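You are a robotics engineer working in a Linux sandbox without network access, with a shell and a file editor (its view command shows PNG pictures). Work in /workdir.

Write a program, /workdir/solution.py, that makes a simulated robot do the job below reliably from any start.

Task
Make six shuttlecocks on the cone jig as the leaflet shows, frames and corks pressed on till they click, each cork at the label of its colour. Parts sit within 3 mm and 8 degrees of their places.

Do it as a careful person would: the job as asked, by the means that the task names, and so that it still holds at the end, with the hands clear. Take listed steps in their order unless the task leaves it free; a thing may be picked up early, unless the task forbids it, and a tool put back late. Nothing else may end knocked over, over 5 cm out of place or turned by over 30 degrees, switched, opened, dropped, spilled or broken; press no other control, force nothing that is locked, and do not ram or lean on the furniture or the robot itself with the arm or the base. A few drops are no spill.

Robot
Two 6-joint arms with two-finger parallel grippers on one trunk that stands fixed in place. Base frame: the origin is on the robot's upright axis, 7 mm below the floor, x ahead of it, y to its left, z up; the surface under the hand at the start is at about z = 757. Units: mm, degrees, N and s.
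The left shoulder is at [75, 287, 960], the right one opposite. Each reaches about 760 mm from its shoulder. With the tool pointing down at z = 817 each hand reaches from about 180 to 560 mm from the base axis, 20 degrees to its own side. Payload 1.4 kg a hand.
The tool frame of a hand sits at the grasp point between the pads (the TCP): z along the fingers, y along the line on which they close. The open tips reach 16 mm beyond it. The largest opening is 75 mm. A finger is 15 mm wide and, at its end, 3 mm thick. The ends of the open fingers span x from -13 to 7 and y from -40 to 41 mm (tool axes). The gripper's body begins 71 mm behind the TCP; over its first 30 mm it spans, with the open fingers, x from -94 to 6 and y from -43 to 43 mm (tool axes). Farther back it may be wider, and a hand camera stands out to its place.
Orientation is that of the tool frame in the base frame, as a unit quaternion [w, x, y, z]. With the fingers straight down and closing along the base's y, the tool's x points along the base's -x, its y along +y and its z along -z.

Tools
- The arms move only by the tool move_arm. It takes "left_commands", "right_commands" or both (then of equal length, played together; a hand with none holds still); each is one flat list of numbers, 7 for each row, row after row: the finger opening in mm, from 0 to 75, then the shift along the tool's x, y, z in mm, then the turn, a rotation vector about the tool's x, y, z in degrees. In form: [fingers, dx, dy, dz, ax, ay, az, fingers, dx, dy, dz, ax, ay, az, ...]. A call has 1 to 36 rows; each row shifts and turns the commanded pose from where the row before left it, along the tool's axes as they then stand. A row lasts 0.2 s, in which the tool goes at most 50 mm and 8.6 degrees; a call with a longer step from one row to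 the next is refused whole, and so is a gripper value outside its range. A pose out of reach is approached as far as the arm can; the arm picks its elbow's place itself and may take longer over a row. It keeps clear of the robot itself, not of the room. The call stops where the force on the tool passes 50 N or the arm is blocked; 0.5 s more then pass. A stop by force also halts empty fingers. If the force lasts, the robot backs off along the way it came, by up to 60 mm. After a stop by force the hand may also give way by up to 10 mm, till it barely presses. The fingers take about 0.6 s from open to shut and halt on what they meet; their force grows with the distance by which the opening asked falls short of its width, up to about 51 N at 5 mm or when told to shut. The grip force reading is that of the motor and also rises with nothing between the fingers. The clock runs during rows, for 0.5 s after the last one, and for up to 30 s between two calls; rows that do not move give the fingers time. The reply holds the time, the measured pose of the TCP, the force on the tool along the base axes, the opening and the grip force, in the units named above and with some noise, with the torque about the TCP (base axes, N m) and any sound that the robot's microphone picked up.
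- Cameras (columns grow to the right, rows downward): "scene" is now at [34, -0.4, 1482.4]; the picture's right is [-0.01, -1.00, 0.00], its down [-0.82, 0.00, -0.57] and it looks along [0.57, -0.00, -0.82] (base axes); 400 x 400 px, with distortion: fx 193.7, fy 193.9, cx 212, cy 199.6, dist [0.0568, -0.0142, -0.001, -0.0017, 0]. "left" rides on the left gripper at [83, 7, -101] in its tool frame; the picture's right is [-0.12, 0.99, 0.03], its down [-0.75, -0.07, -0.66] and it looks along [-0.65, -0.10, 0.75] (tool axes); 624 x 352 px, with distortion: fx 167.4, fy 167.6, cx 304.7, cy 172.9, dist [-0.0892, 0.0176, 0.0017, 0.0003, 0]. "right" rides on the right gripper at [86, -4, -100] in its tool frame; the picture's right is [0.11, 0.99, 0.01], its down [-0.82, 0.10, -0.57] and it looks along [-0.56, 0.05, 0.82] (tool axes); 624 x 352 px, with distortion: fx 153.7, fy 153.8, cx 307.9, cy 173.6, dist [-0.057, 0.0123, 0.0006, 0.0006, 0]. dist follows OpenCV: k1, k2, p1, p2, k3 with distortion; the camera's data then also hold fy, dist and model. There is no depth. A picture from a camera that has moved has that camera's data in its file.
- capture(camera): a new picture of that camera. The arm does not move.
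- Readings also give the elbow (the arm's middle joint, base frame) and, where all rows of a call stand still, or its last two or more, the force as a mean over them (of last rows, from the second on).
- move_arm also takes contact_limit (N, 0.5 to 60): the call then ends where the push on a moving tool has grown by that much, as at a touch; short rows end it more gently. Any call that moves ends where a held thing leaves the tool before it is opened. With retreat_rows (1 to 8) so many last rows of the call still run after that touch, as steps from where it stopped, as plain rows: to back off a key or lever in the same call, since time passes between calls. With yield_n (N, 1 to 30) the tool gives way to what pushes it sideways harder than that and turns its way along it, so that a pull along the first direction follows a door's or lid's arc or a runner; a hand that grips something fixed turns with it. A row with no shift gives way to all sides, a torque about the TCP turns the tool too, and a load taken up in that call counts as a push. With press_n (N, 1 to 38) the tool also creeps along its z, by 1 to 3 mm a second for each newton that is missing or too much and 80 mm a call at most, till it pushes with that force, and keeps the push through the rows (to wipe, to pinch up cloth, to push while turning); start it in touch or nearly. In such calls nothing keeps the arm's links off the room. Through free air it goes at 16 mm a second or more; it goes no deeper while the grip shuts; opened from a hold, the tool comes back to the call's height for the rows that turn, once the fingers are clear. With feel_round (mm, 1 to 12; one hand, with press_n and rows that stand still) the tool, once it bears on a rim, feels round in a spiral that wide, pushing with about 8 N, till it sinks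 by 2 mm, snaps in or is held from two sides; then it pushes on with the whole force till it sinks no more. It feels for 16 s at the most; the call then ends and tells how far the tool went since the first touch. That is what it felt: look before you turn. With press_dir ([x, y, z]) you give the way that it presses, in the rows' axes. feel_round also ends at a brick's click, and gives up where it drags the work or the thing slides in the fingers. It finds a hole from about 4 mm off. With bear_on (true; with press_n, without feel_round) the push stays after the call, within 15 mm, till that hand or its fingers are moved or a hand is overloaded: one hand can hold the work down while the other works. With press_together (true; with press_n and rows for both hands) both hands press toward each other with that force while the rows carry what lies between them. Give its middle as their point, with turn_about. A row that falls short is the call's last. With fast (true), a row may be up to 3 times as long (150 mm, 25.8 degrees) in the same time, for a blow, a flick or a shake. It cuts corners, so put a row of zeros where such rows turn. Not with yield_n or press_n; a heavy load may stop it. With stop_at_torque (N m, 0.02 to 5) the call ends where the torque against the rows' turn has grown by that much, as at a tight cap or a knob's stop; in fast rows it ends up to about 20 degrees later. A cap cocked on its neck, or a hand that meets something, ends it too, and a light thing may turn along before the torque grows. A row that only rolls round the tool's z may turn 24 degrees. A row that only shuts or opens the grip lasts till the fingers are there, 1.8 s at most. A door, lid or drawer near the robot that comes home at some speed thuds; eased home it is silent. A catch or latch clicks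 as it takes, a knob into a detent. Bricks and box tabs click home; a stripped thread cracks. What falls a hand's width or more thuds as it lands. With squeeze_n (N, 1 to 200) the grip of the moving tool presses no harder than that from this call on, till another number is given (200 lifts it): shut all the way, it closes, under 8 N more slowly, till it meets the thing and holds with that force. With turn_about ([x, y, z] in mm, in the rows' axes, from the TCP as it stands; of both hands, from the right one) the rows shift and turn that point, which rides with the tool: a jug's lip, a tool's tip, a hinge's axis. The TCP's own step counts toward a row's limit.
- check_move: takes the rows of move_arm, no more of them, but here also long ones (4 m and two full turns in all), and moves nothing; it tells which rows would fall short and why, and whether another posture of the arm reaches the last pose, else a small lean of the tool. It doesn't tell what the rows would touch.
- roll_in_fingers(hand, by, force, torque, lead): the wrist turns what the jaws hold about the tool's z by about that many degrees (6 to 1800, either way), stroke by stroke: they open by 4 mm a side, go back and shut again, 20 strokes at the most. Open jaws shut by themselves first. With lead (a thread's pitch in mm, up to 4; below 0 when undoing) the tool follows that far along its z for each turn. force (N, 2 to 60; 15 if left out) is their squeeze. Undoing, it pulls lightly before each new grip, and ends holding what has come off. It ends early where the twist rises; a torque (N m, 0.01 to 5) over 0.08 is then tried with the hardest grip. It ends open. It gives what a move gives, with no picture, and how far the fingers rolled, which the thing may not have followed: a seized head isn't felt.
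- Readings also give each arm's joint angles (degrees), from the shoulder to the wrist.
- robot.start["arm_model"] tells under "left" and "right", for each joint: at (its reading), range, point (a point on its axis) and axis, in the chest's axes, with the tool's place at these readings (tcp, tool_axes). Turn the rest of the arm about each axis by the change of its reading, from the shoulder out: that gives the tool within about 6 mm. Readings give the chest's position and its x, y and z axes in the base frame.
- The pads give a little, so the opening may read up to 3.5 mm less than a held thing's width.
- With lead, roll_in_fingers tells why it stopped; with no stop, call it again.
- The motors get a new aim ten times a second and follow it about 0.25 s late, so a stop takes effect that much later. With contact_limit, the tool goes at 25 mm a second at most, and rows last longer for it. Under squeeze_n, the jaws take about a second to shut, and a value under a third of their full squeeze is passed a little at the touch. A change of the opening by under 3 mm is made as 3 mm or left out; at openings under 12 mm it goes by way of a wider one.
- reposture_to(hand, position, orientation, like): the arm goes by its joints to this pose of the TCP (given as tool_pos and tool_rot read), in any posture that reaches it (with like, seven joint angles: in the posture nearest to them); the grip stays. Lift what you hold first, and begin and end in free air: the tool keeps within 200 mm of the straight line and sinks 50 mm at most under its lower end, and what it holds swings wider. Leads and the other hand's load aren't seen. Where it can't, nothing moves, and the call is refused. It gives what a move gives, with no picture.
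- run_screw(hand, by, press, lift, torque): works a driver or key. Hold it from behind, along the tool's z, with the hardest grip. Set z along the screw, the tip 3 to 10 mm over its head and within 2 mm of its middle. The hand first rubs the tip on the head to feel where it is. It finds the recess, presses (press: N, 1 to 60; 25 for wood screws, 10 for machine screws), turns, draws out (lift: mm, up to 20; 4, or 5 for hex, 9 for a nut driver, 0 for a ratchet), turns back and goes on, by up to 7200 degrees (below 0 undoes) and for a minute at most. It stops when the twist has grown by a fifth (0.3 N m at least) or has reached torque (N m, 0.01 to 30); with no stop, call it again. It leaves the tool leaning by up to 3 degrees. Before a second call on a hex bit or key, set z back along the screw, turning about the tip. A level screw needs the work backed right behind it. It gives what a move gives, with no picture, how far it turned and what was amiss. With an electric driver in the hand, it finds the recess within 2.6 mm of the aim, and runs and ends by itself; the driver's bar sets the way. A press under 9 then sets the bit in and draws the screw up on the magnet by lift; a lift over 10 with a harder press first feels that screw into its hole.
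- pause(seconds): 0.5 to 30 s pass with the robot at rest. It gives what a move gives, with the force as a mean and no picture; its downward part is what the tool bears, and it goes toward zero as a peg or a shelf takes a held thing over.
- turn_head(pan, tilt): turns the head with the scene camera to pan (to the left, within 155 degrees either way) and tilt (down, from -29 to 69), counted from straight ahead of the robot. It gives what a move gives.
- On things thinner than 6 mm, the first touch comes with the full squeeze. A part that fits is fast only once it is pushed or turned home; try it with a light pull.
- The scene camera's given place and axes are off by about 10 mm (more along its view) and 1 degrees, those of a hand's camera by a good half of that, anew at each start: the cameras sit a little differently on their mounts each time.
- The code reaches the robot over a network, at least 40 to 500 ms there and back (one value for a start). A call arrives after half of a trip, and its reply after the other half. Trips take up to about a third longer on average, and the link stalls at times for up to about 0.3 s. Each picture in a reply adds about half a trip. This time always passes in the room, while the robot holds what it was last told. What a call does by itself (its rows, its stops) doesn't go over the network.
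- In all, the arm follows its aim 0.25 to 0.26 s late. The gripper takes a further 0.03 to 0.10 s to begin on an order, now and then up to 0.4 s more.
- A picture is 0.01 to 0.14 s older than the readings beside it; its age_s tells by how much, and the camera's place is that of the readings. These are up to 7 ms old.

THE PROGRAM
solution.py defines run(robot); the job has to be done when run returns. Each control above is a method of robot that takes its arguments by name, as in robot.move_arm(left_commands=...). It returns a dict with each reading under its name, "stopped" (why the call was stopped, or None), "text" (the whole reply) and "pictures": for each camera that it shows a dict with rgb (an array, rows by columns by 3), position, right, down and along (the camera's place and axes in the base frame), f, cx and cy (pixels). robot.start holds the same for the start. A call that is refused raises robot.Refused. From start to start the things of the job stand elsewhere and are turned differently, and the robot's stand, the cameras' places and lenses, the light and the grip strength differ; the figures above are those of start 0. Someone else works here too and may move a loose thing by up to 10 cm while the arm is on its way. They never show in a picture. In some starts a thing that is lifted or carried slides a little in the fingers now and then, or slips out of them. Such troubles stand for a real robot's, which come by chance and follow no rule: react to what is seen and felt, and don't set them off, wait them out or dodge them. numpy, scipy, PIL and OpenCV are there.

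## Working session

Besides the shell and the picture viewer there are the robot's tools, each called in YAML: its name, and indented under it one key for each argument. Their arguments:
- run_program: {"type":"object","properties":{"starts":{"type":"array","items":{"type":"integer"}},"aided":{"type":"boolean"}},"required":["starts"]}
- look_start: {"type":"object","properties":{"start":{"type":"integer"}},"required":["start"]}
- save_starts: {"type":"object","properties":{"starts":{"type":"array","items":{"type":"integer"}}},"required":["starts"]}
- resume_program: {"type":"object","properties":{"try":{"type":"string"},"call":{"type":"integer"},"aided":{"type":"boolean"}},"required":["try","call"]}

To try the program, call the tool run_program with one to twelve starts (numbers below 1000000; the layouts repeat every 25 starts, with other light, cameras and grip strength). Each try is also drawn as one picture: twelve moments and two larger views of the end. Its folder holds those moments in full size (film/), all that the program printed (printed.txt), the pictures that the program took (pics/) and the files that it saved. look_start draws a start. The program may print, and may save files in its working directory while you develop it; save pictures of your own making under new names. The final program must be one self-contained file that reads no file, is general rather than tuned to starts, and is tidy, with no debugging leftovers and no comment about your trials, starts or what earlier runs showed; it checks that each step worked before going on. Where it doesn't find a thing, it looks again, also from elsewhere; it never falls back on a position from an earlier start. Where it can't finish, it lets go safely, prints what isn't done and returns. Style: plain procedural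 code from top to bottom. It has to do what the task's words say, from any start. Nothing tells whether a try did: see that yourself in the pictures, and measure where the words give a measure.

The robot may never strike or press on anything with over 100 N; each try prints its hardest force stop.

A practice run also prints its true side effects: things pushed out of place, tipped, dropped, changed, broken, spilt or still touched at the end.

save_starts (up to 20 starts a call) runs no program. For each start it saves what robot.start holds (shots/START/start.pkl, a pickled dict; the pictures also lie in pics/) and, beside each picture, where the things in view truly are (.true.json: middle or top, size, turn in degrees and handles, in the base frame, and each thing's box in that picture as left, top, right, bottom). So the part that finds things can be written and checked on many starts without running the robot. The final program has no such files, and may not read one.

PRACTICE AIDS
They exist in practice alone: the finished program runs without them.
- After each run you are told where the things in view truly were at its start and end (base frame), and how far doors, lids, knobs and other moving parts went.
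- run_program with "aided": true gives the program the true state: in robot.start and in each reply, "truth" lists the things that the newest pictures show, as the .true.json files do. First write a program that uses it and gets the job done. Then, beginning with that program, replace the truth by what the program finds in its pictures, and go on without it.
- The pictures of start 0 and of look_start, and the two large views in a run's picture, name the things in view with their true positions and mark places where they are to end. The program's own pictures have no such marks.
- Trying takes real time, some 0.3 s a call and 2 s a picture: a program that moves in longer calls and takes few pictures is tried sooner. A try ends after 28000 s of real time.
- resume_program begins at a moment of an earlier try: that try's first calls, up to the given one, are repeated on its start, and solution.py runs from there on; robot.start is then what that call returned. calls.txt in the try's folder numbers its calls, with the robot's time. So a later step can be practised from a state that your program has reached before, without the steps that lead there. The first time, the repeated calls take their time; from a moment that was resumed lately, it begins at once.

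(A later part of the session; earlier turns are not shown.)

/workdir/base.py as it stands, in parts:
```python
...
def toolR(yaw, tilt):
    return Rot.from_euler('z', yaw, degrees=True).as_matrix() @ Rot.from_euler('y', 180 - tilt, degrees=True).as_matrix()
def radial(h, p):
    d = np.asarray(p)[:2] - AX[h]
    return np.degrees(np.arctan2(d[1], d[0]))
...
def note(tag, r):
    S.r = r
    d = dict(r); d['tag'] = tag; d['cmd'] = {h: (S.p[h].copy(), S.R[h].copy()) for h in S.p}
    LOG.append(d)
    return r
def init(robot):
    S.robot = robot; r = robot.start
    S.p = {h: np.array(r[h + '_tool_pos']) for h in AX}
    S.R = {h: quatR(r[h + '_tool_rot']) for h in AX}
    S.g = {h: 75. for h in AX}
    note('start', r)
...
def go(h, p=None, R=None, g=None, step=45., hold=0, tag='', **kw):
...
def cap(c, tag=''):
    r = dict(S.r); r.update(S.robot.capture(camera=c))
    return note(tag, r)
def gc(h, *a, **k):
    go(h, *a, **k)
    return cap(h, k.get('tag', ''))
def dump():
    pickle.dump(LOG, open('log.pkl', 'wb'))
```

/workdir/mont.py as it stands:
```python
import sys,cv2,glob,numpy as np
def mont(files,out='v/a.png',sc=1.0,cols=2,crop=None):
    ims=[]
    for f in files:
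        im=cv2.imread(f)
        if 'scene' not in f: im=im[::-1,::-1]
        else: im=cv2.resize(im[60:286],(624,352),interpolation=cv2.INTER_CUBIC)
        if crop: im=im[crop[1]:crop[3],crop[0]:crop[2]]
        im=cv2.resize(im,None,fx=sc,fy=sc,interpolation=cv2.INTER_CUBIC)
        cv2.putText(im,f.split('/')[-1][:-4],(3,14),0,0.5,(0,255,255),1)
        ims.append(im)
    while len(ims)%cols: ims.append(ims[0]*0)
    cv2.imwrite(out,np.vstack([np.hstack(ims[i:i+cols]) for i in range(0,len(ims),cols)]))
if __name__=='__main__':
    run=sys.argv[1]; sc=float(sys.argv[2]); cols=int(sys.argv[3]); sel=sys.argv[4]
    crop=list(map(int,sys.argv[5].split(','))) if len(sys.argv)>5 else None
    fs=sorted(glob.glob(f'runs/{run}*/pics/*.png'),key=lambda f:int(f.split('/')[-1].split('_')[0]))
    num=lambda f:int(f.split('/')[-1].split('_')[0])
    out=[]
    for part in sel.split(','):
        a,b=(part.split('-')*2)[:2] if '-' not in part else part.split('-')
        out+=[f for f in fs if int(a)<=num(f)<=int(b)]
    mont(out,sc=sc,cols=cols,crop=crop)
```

View /workdir/v/b.png

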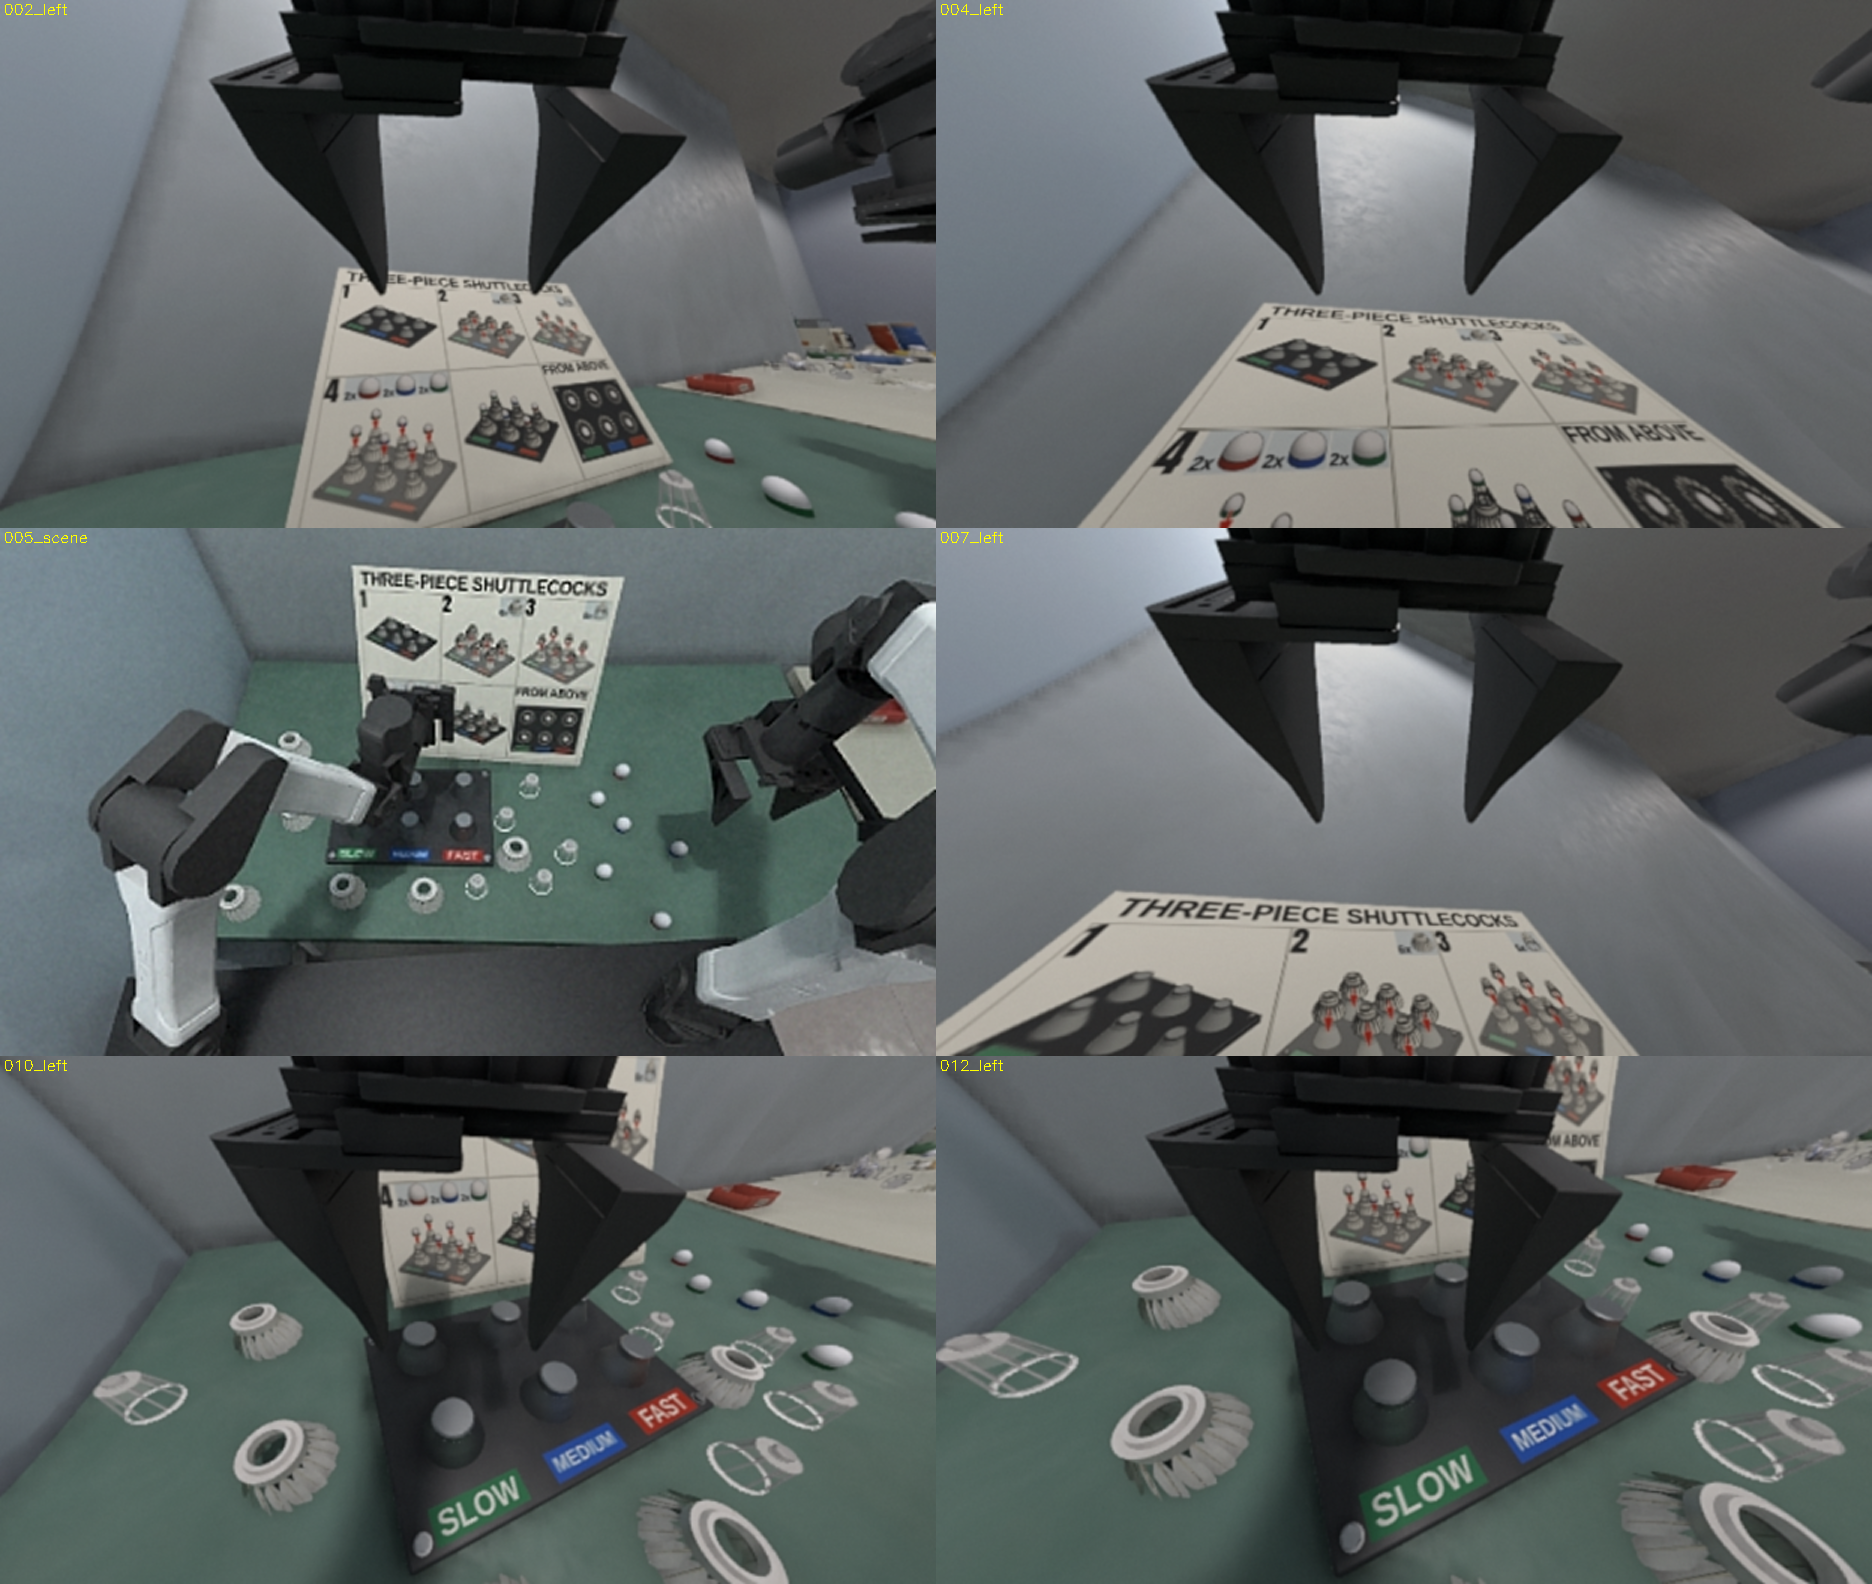

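View /workdir/v/a.png

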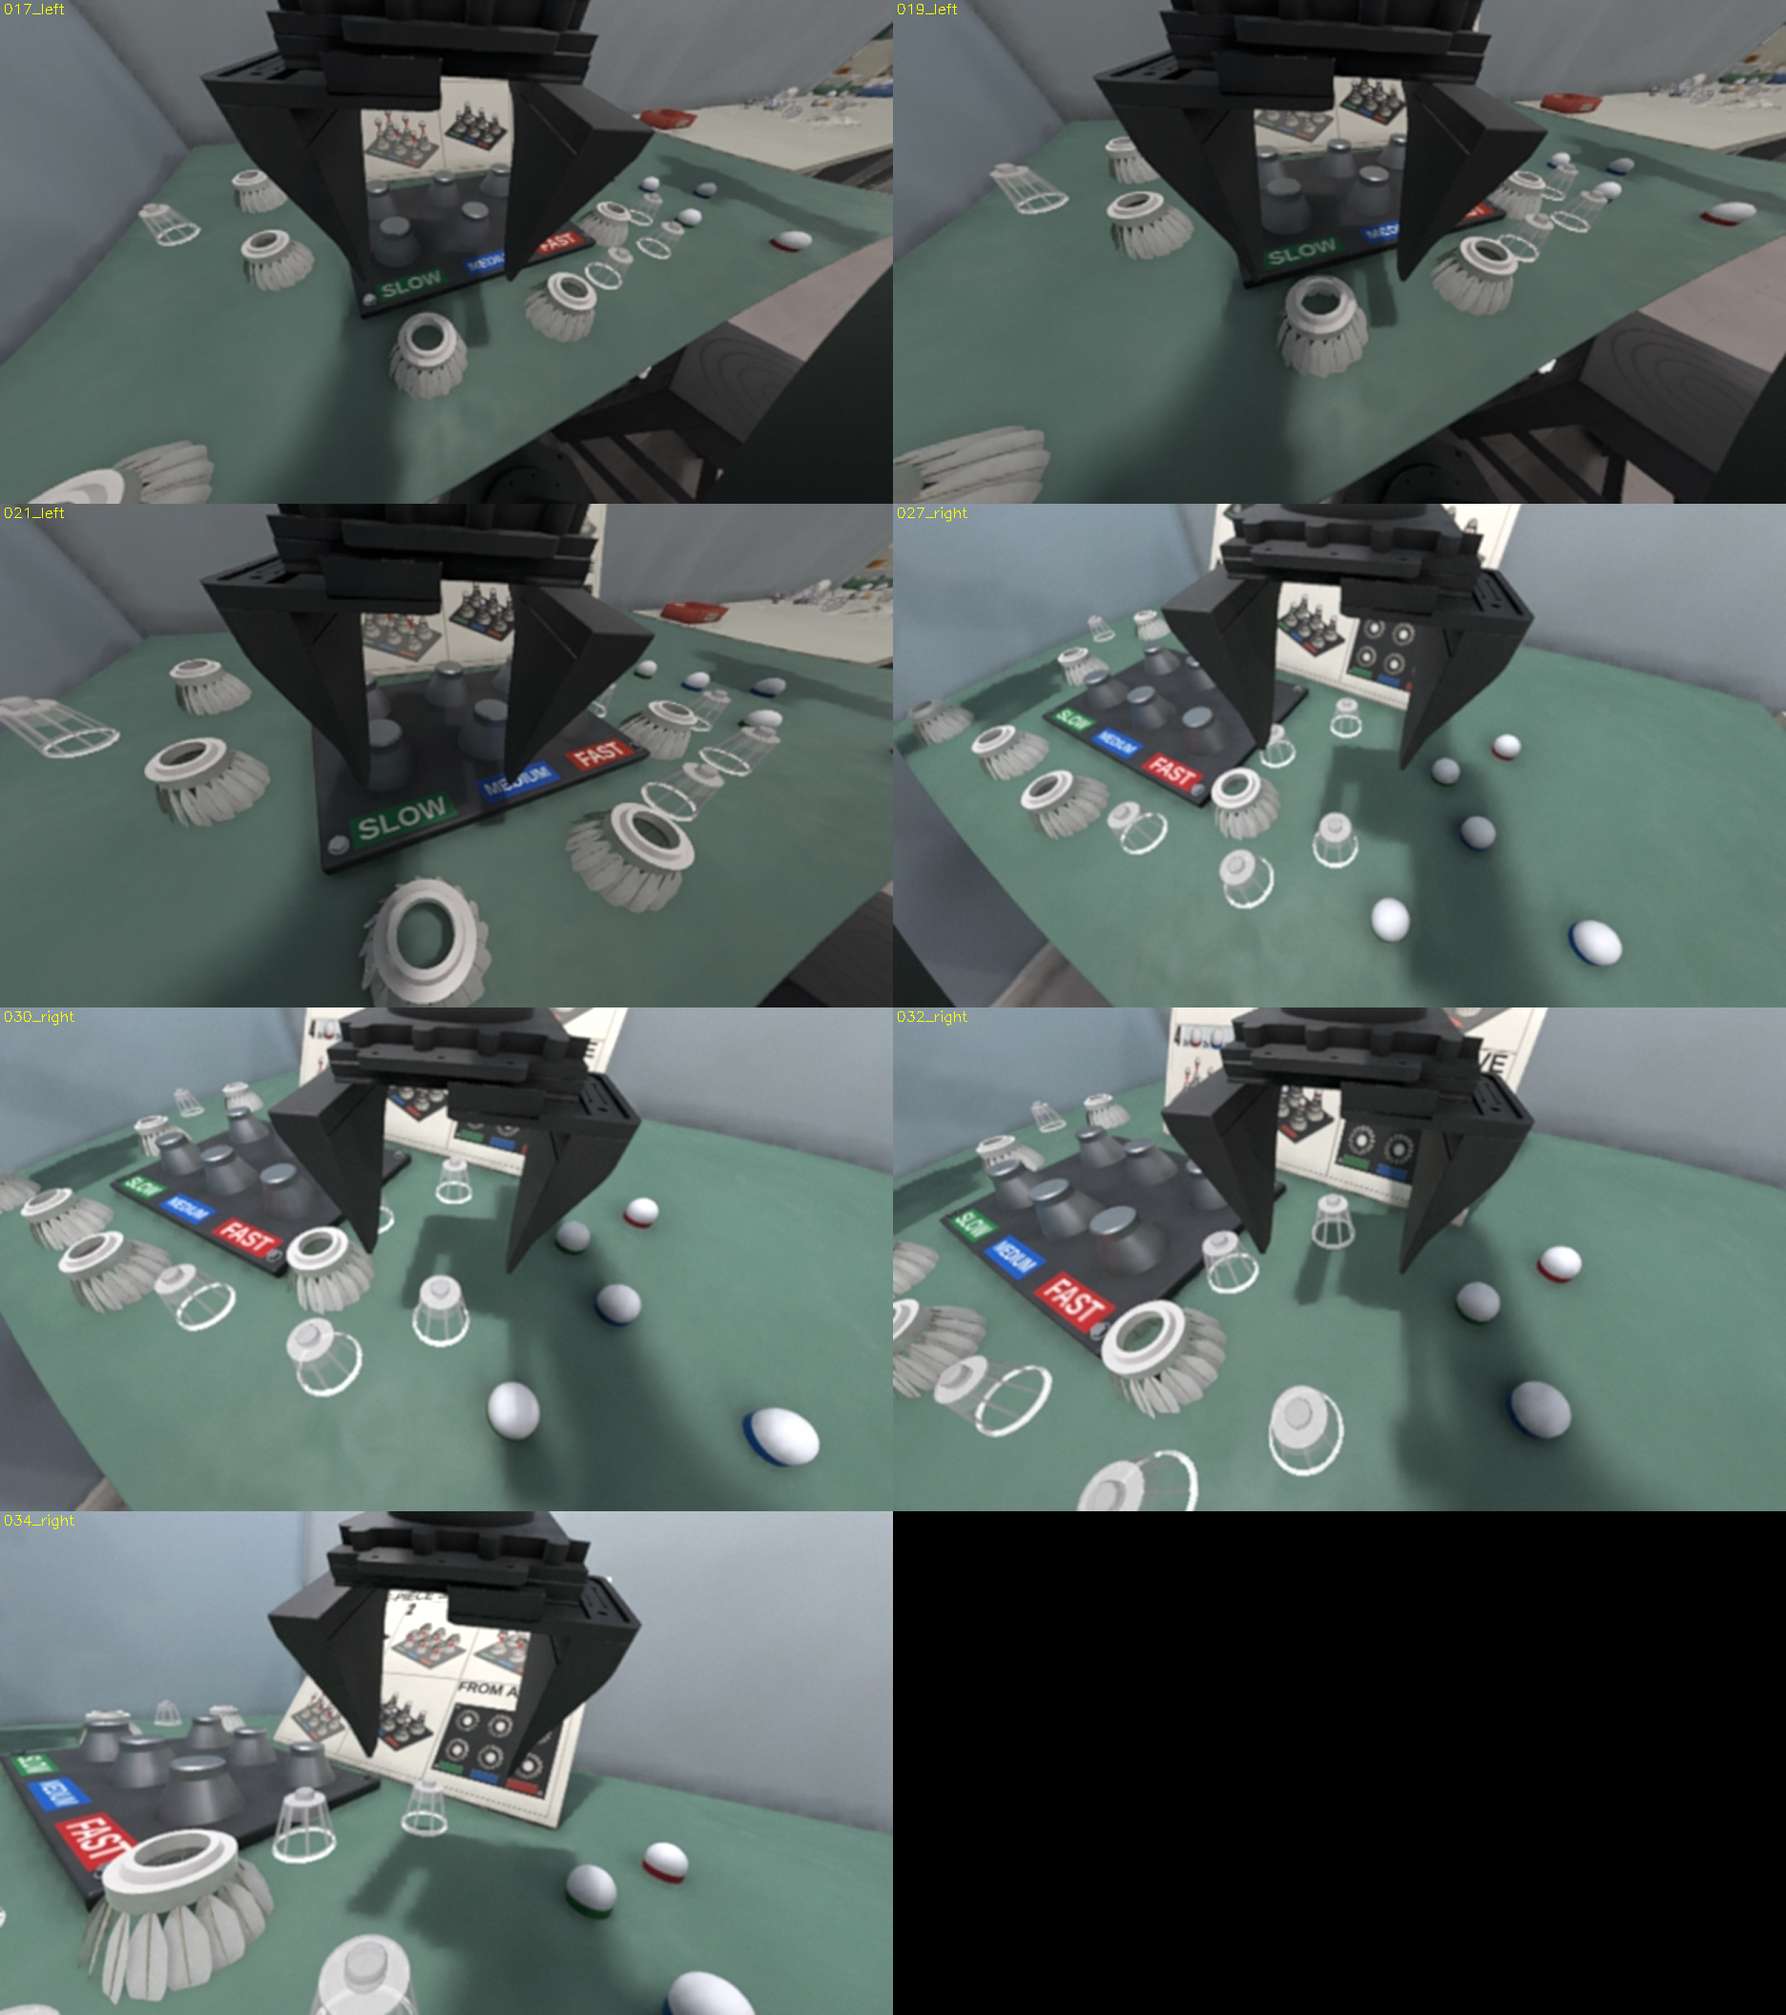

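```bash
cd /workdir; ls runs/005_start1/pics | grep png | tr '\n' ' '; python3 mont.py 005 3.5 1 34 0,110,520,352; cp v/a.png v/b.png;  python3 mont.py 005 1.5 2 14,23,24,35-45
```

```text
000_left.png 000_right.png 000_scene.png 002_left.png 004_left.png 005_scene.png 007_left.png 010_left.png 012_left.png 014_left.png 017_left.png 019_left.png 021_left.png 024_left.png 027_right.png 030_right.png 032_right.png 034_right.png 037_right.png 039_right.png 043_right.png 
```

View /workdir/v/b.png

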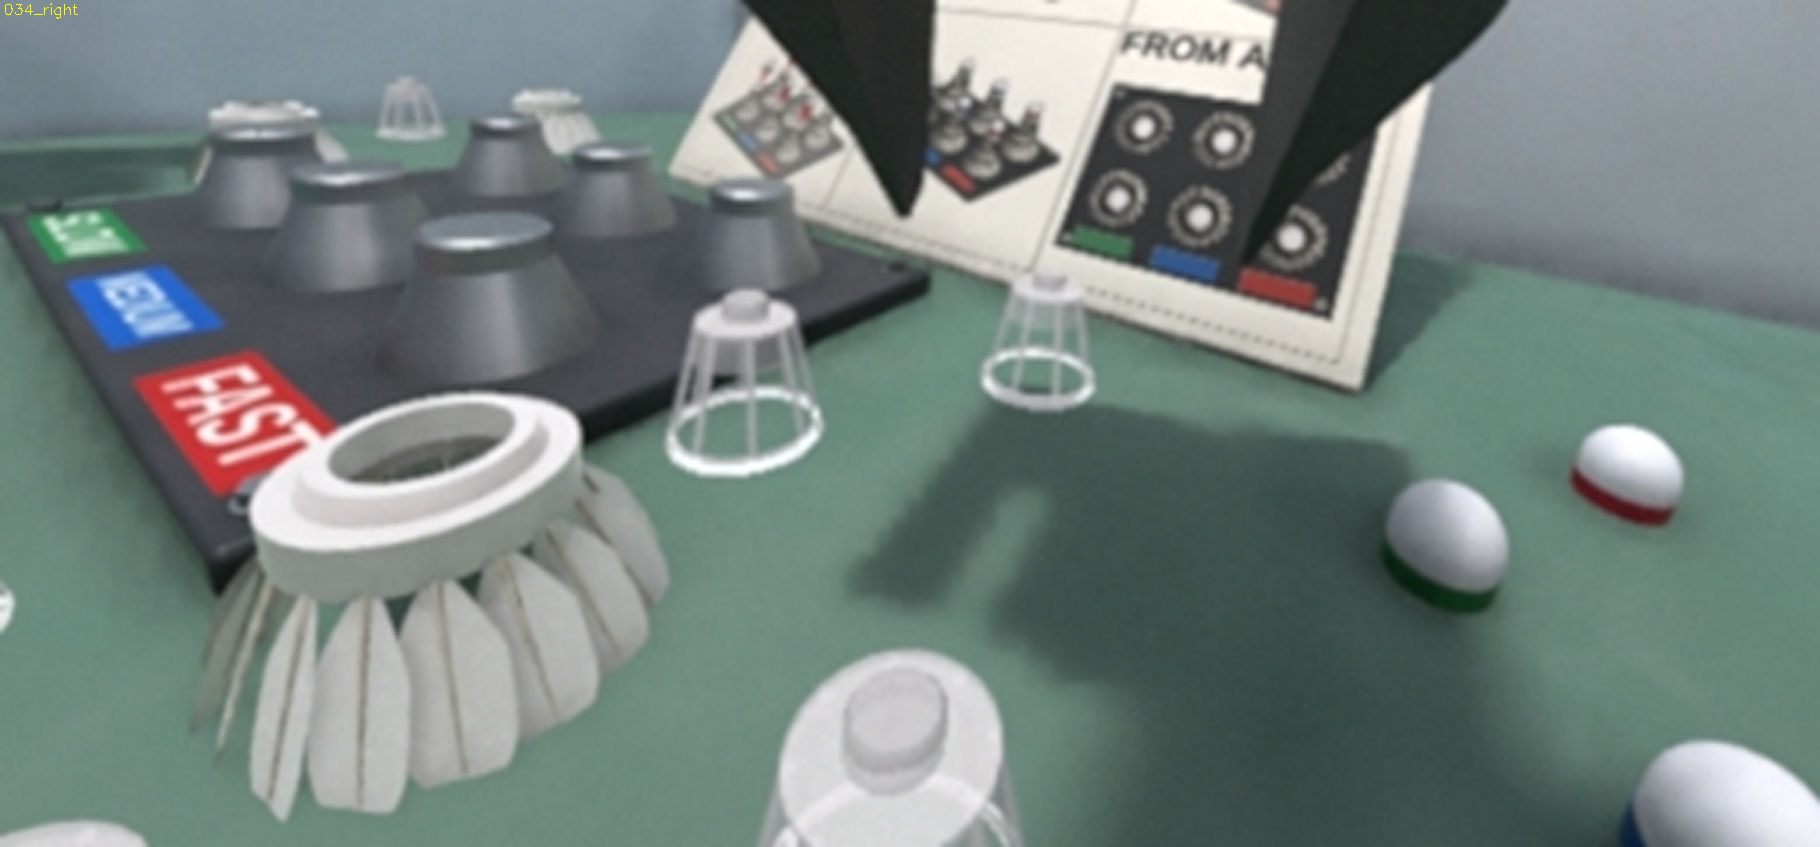

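View /workdir/v/a.png

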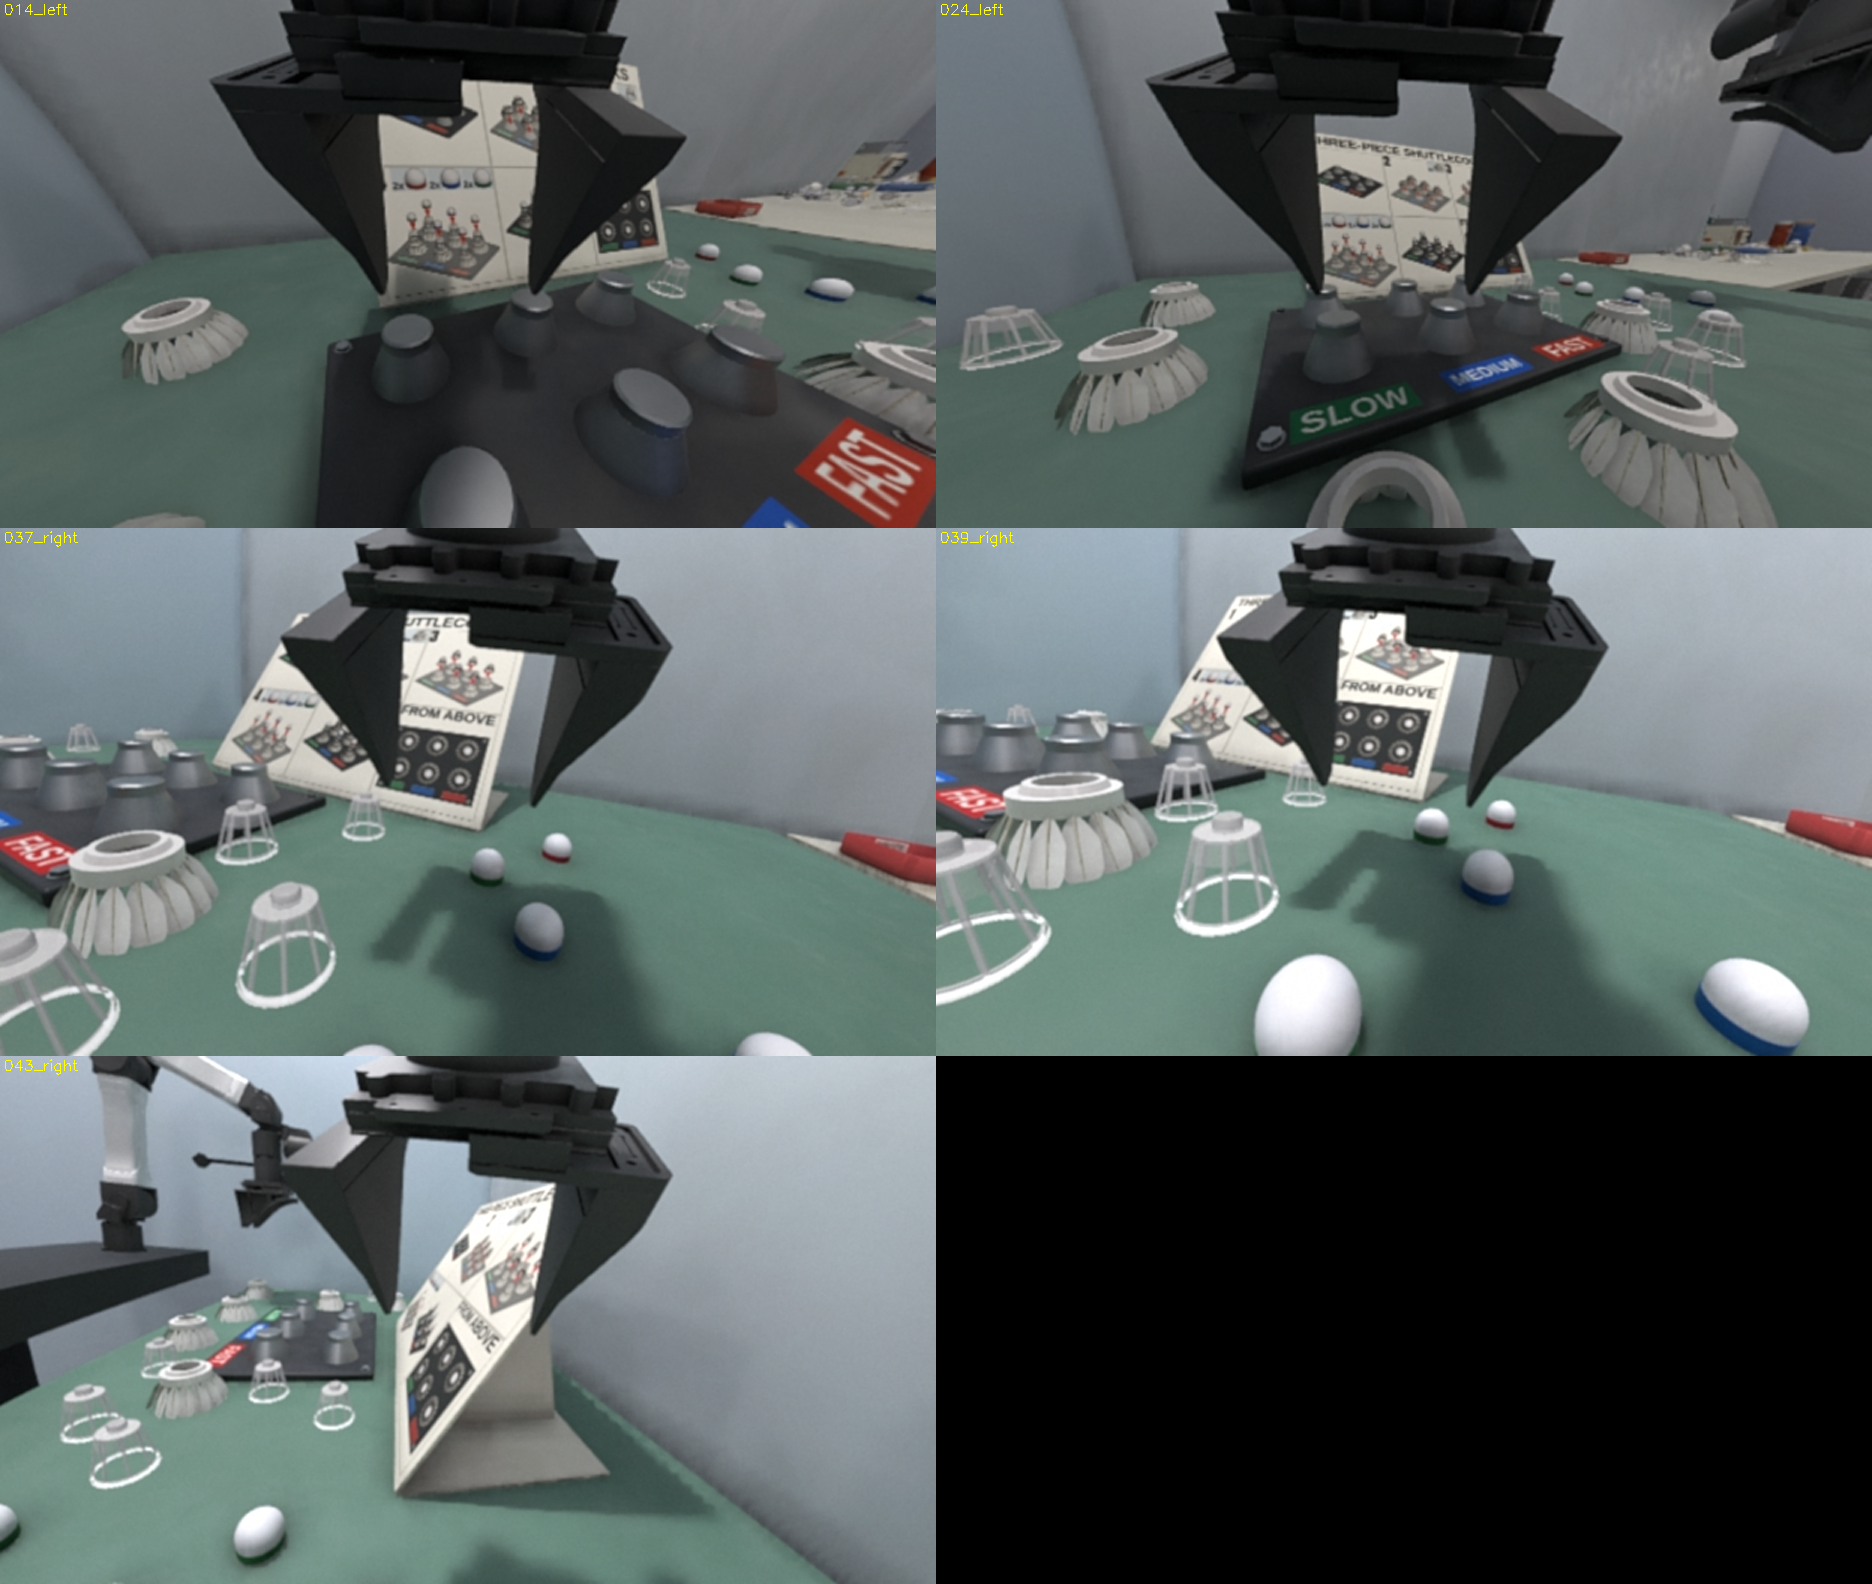

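```bash
cd /workdir; cat > e2.py <<'E'
import builtins
def run(robot):
    global print
    print=lambda *a,**k:None
    init(robot)
    park={'left':[260,320,1060],'right':[260,-400,1060]}
    for h in park: go(h,park[h],toolR(radial(h,park[h]),10))
    cap('scene','scene0')
    note('head',robot.turn_head(pan=0,tilt=58))
    cap('scene','scene')
    for h,sg in (('left',1),('right',-1)):
        for (x,y,z,dy,t,g) in [(400,250,960,0,0,75),(420,100,920,0,0,75),(520,80,900,0,20,45),(560,280,890,-15,25,25),(330,330,880,-25,0,75),(330,150,870,25,0,10),(450,320,870,0,10,75)]:
            p=[x,y*sg,z]
            gc(h,p,toolR(radial(h,p)+dy*sg,t),g=g,hold=2,tag='survey')
        go(h,park[h],toolR(radial(h,park[h]),10))
    dump()
E
cat base.py e2.py > solution.py
```

```text
(no output)
```

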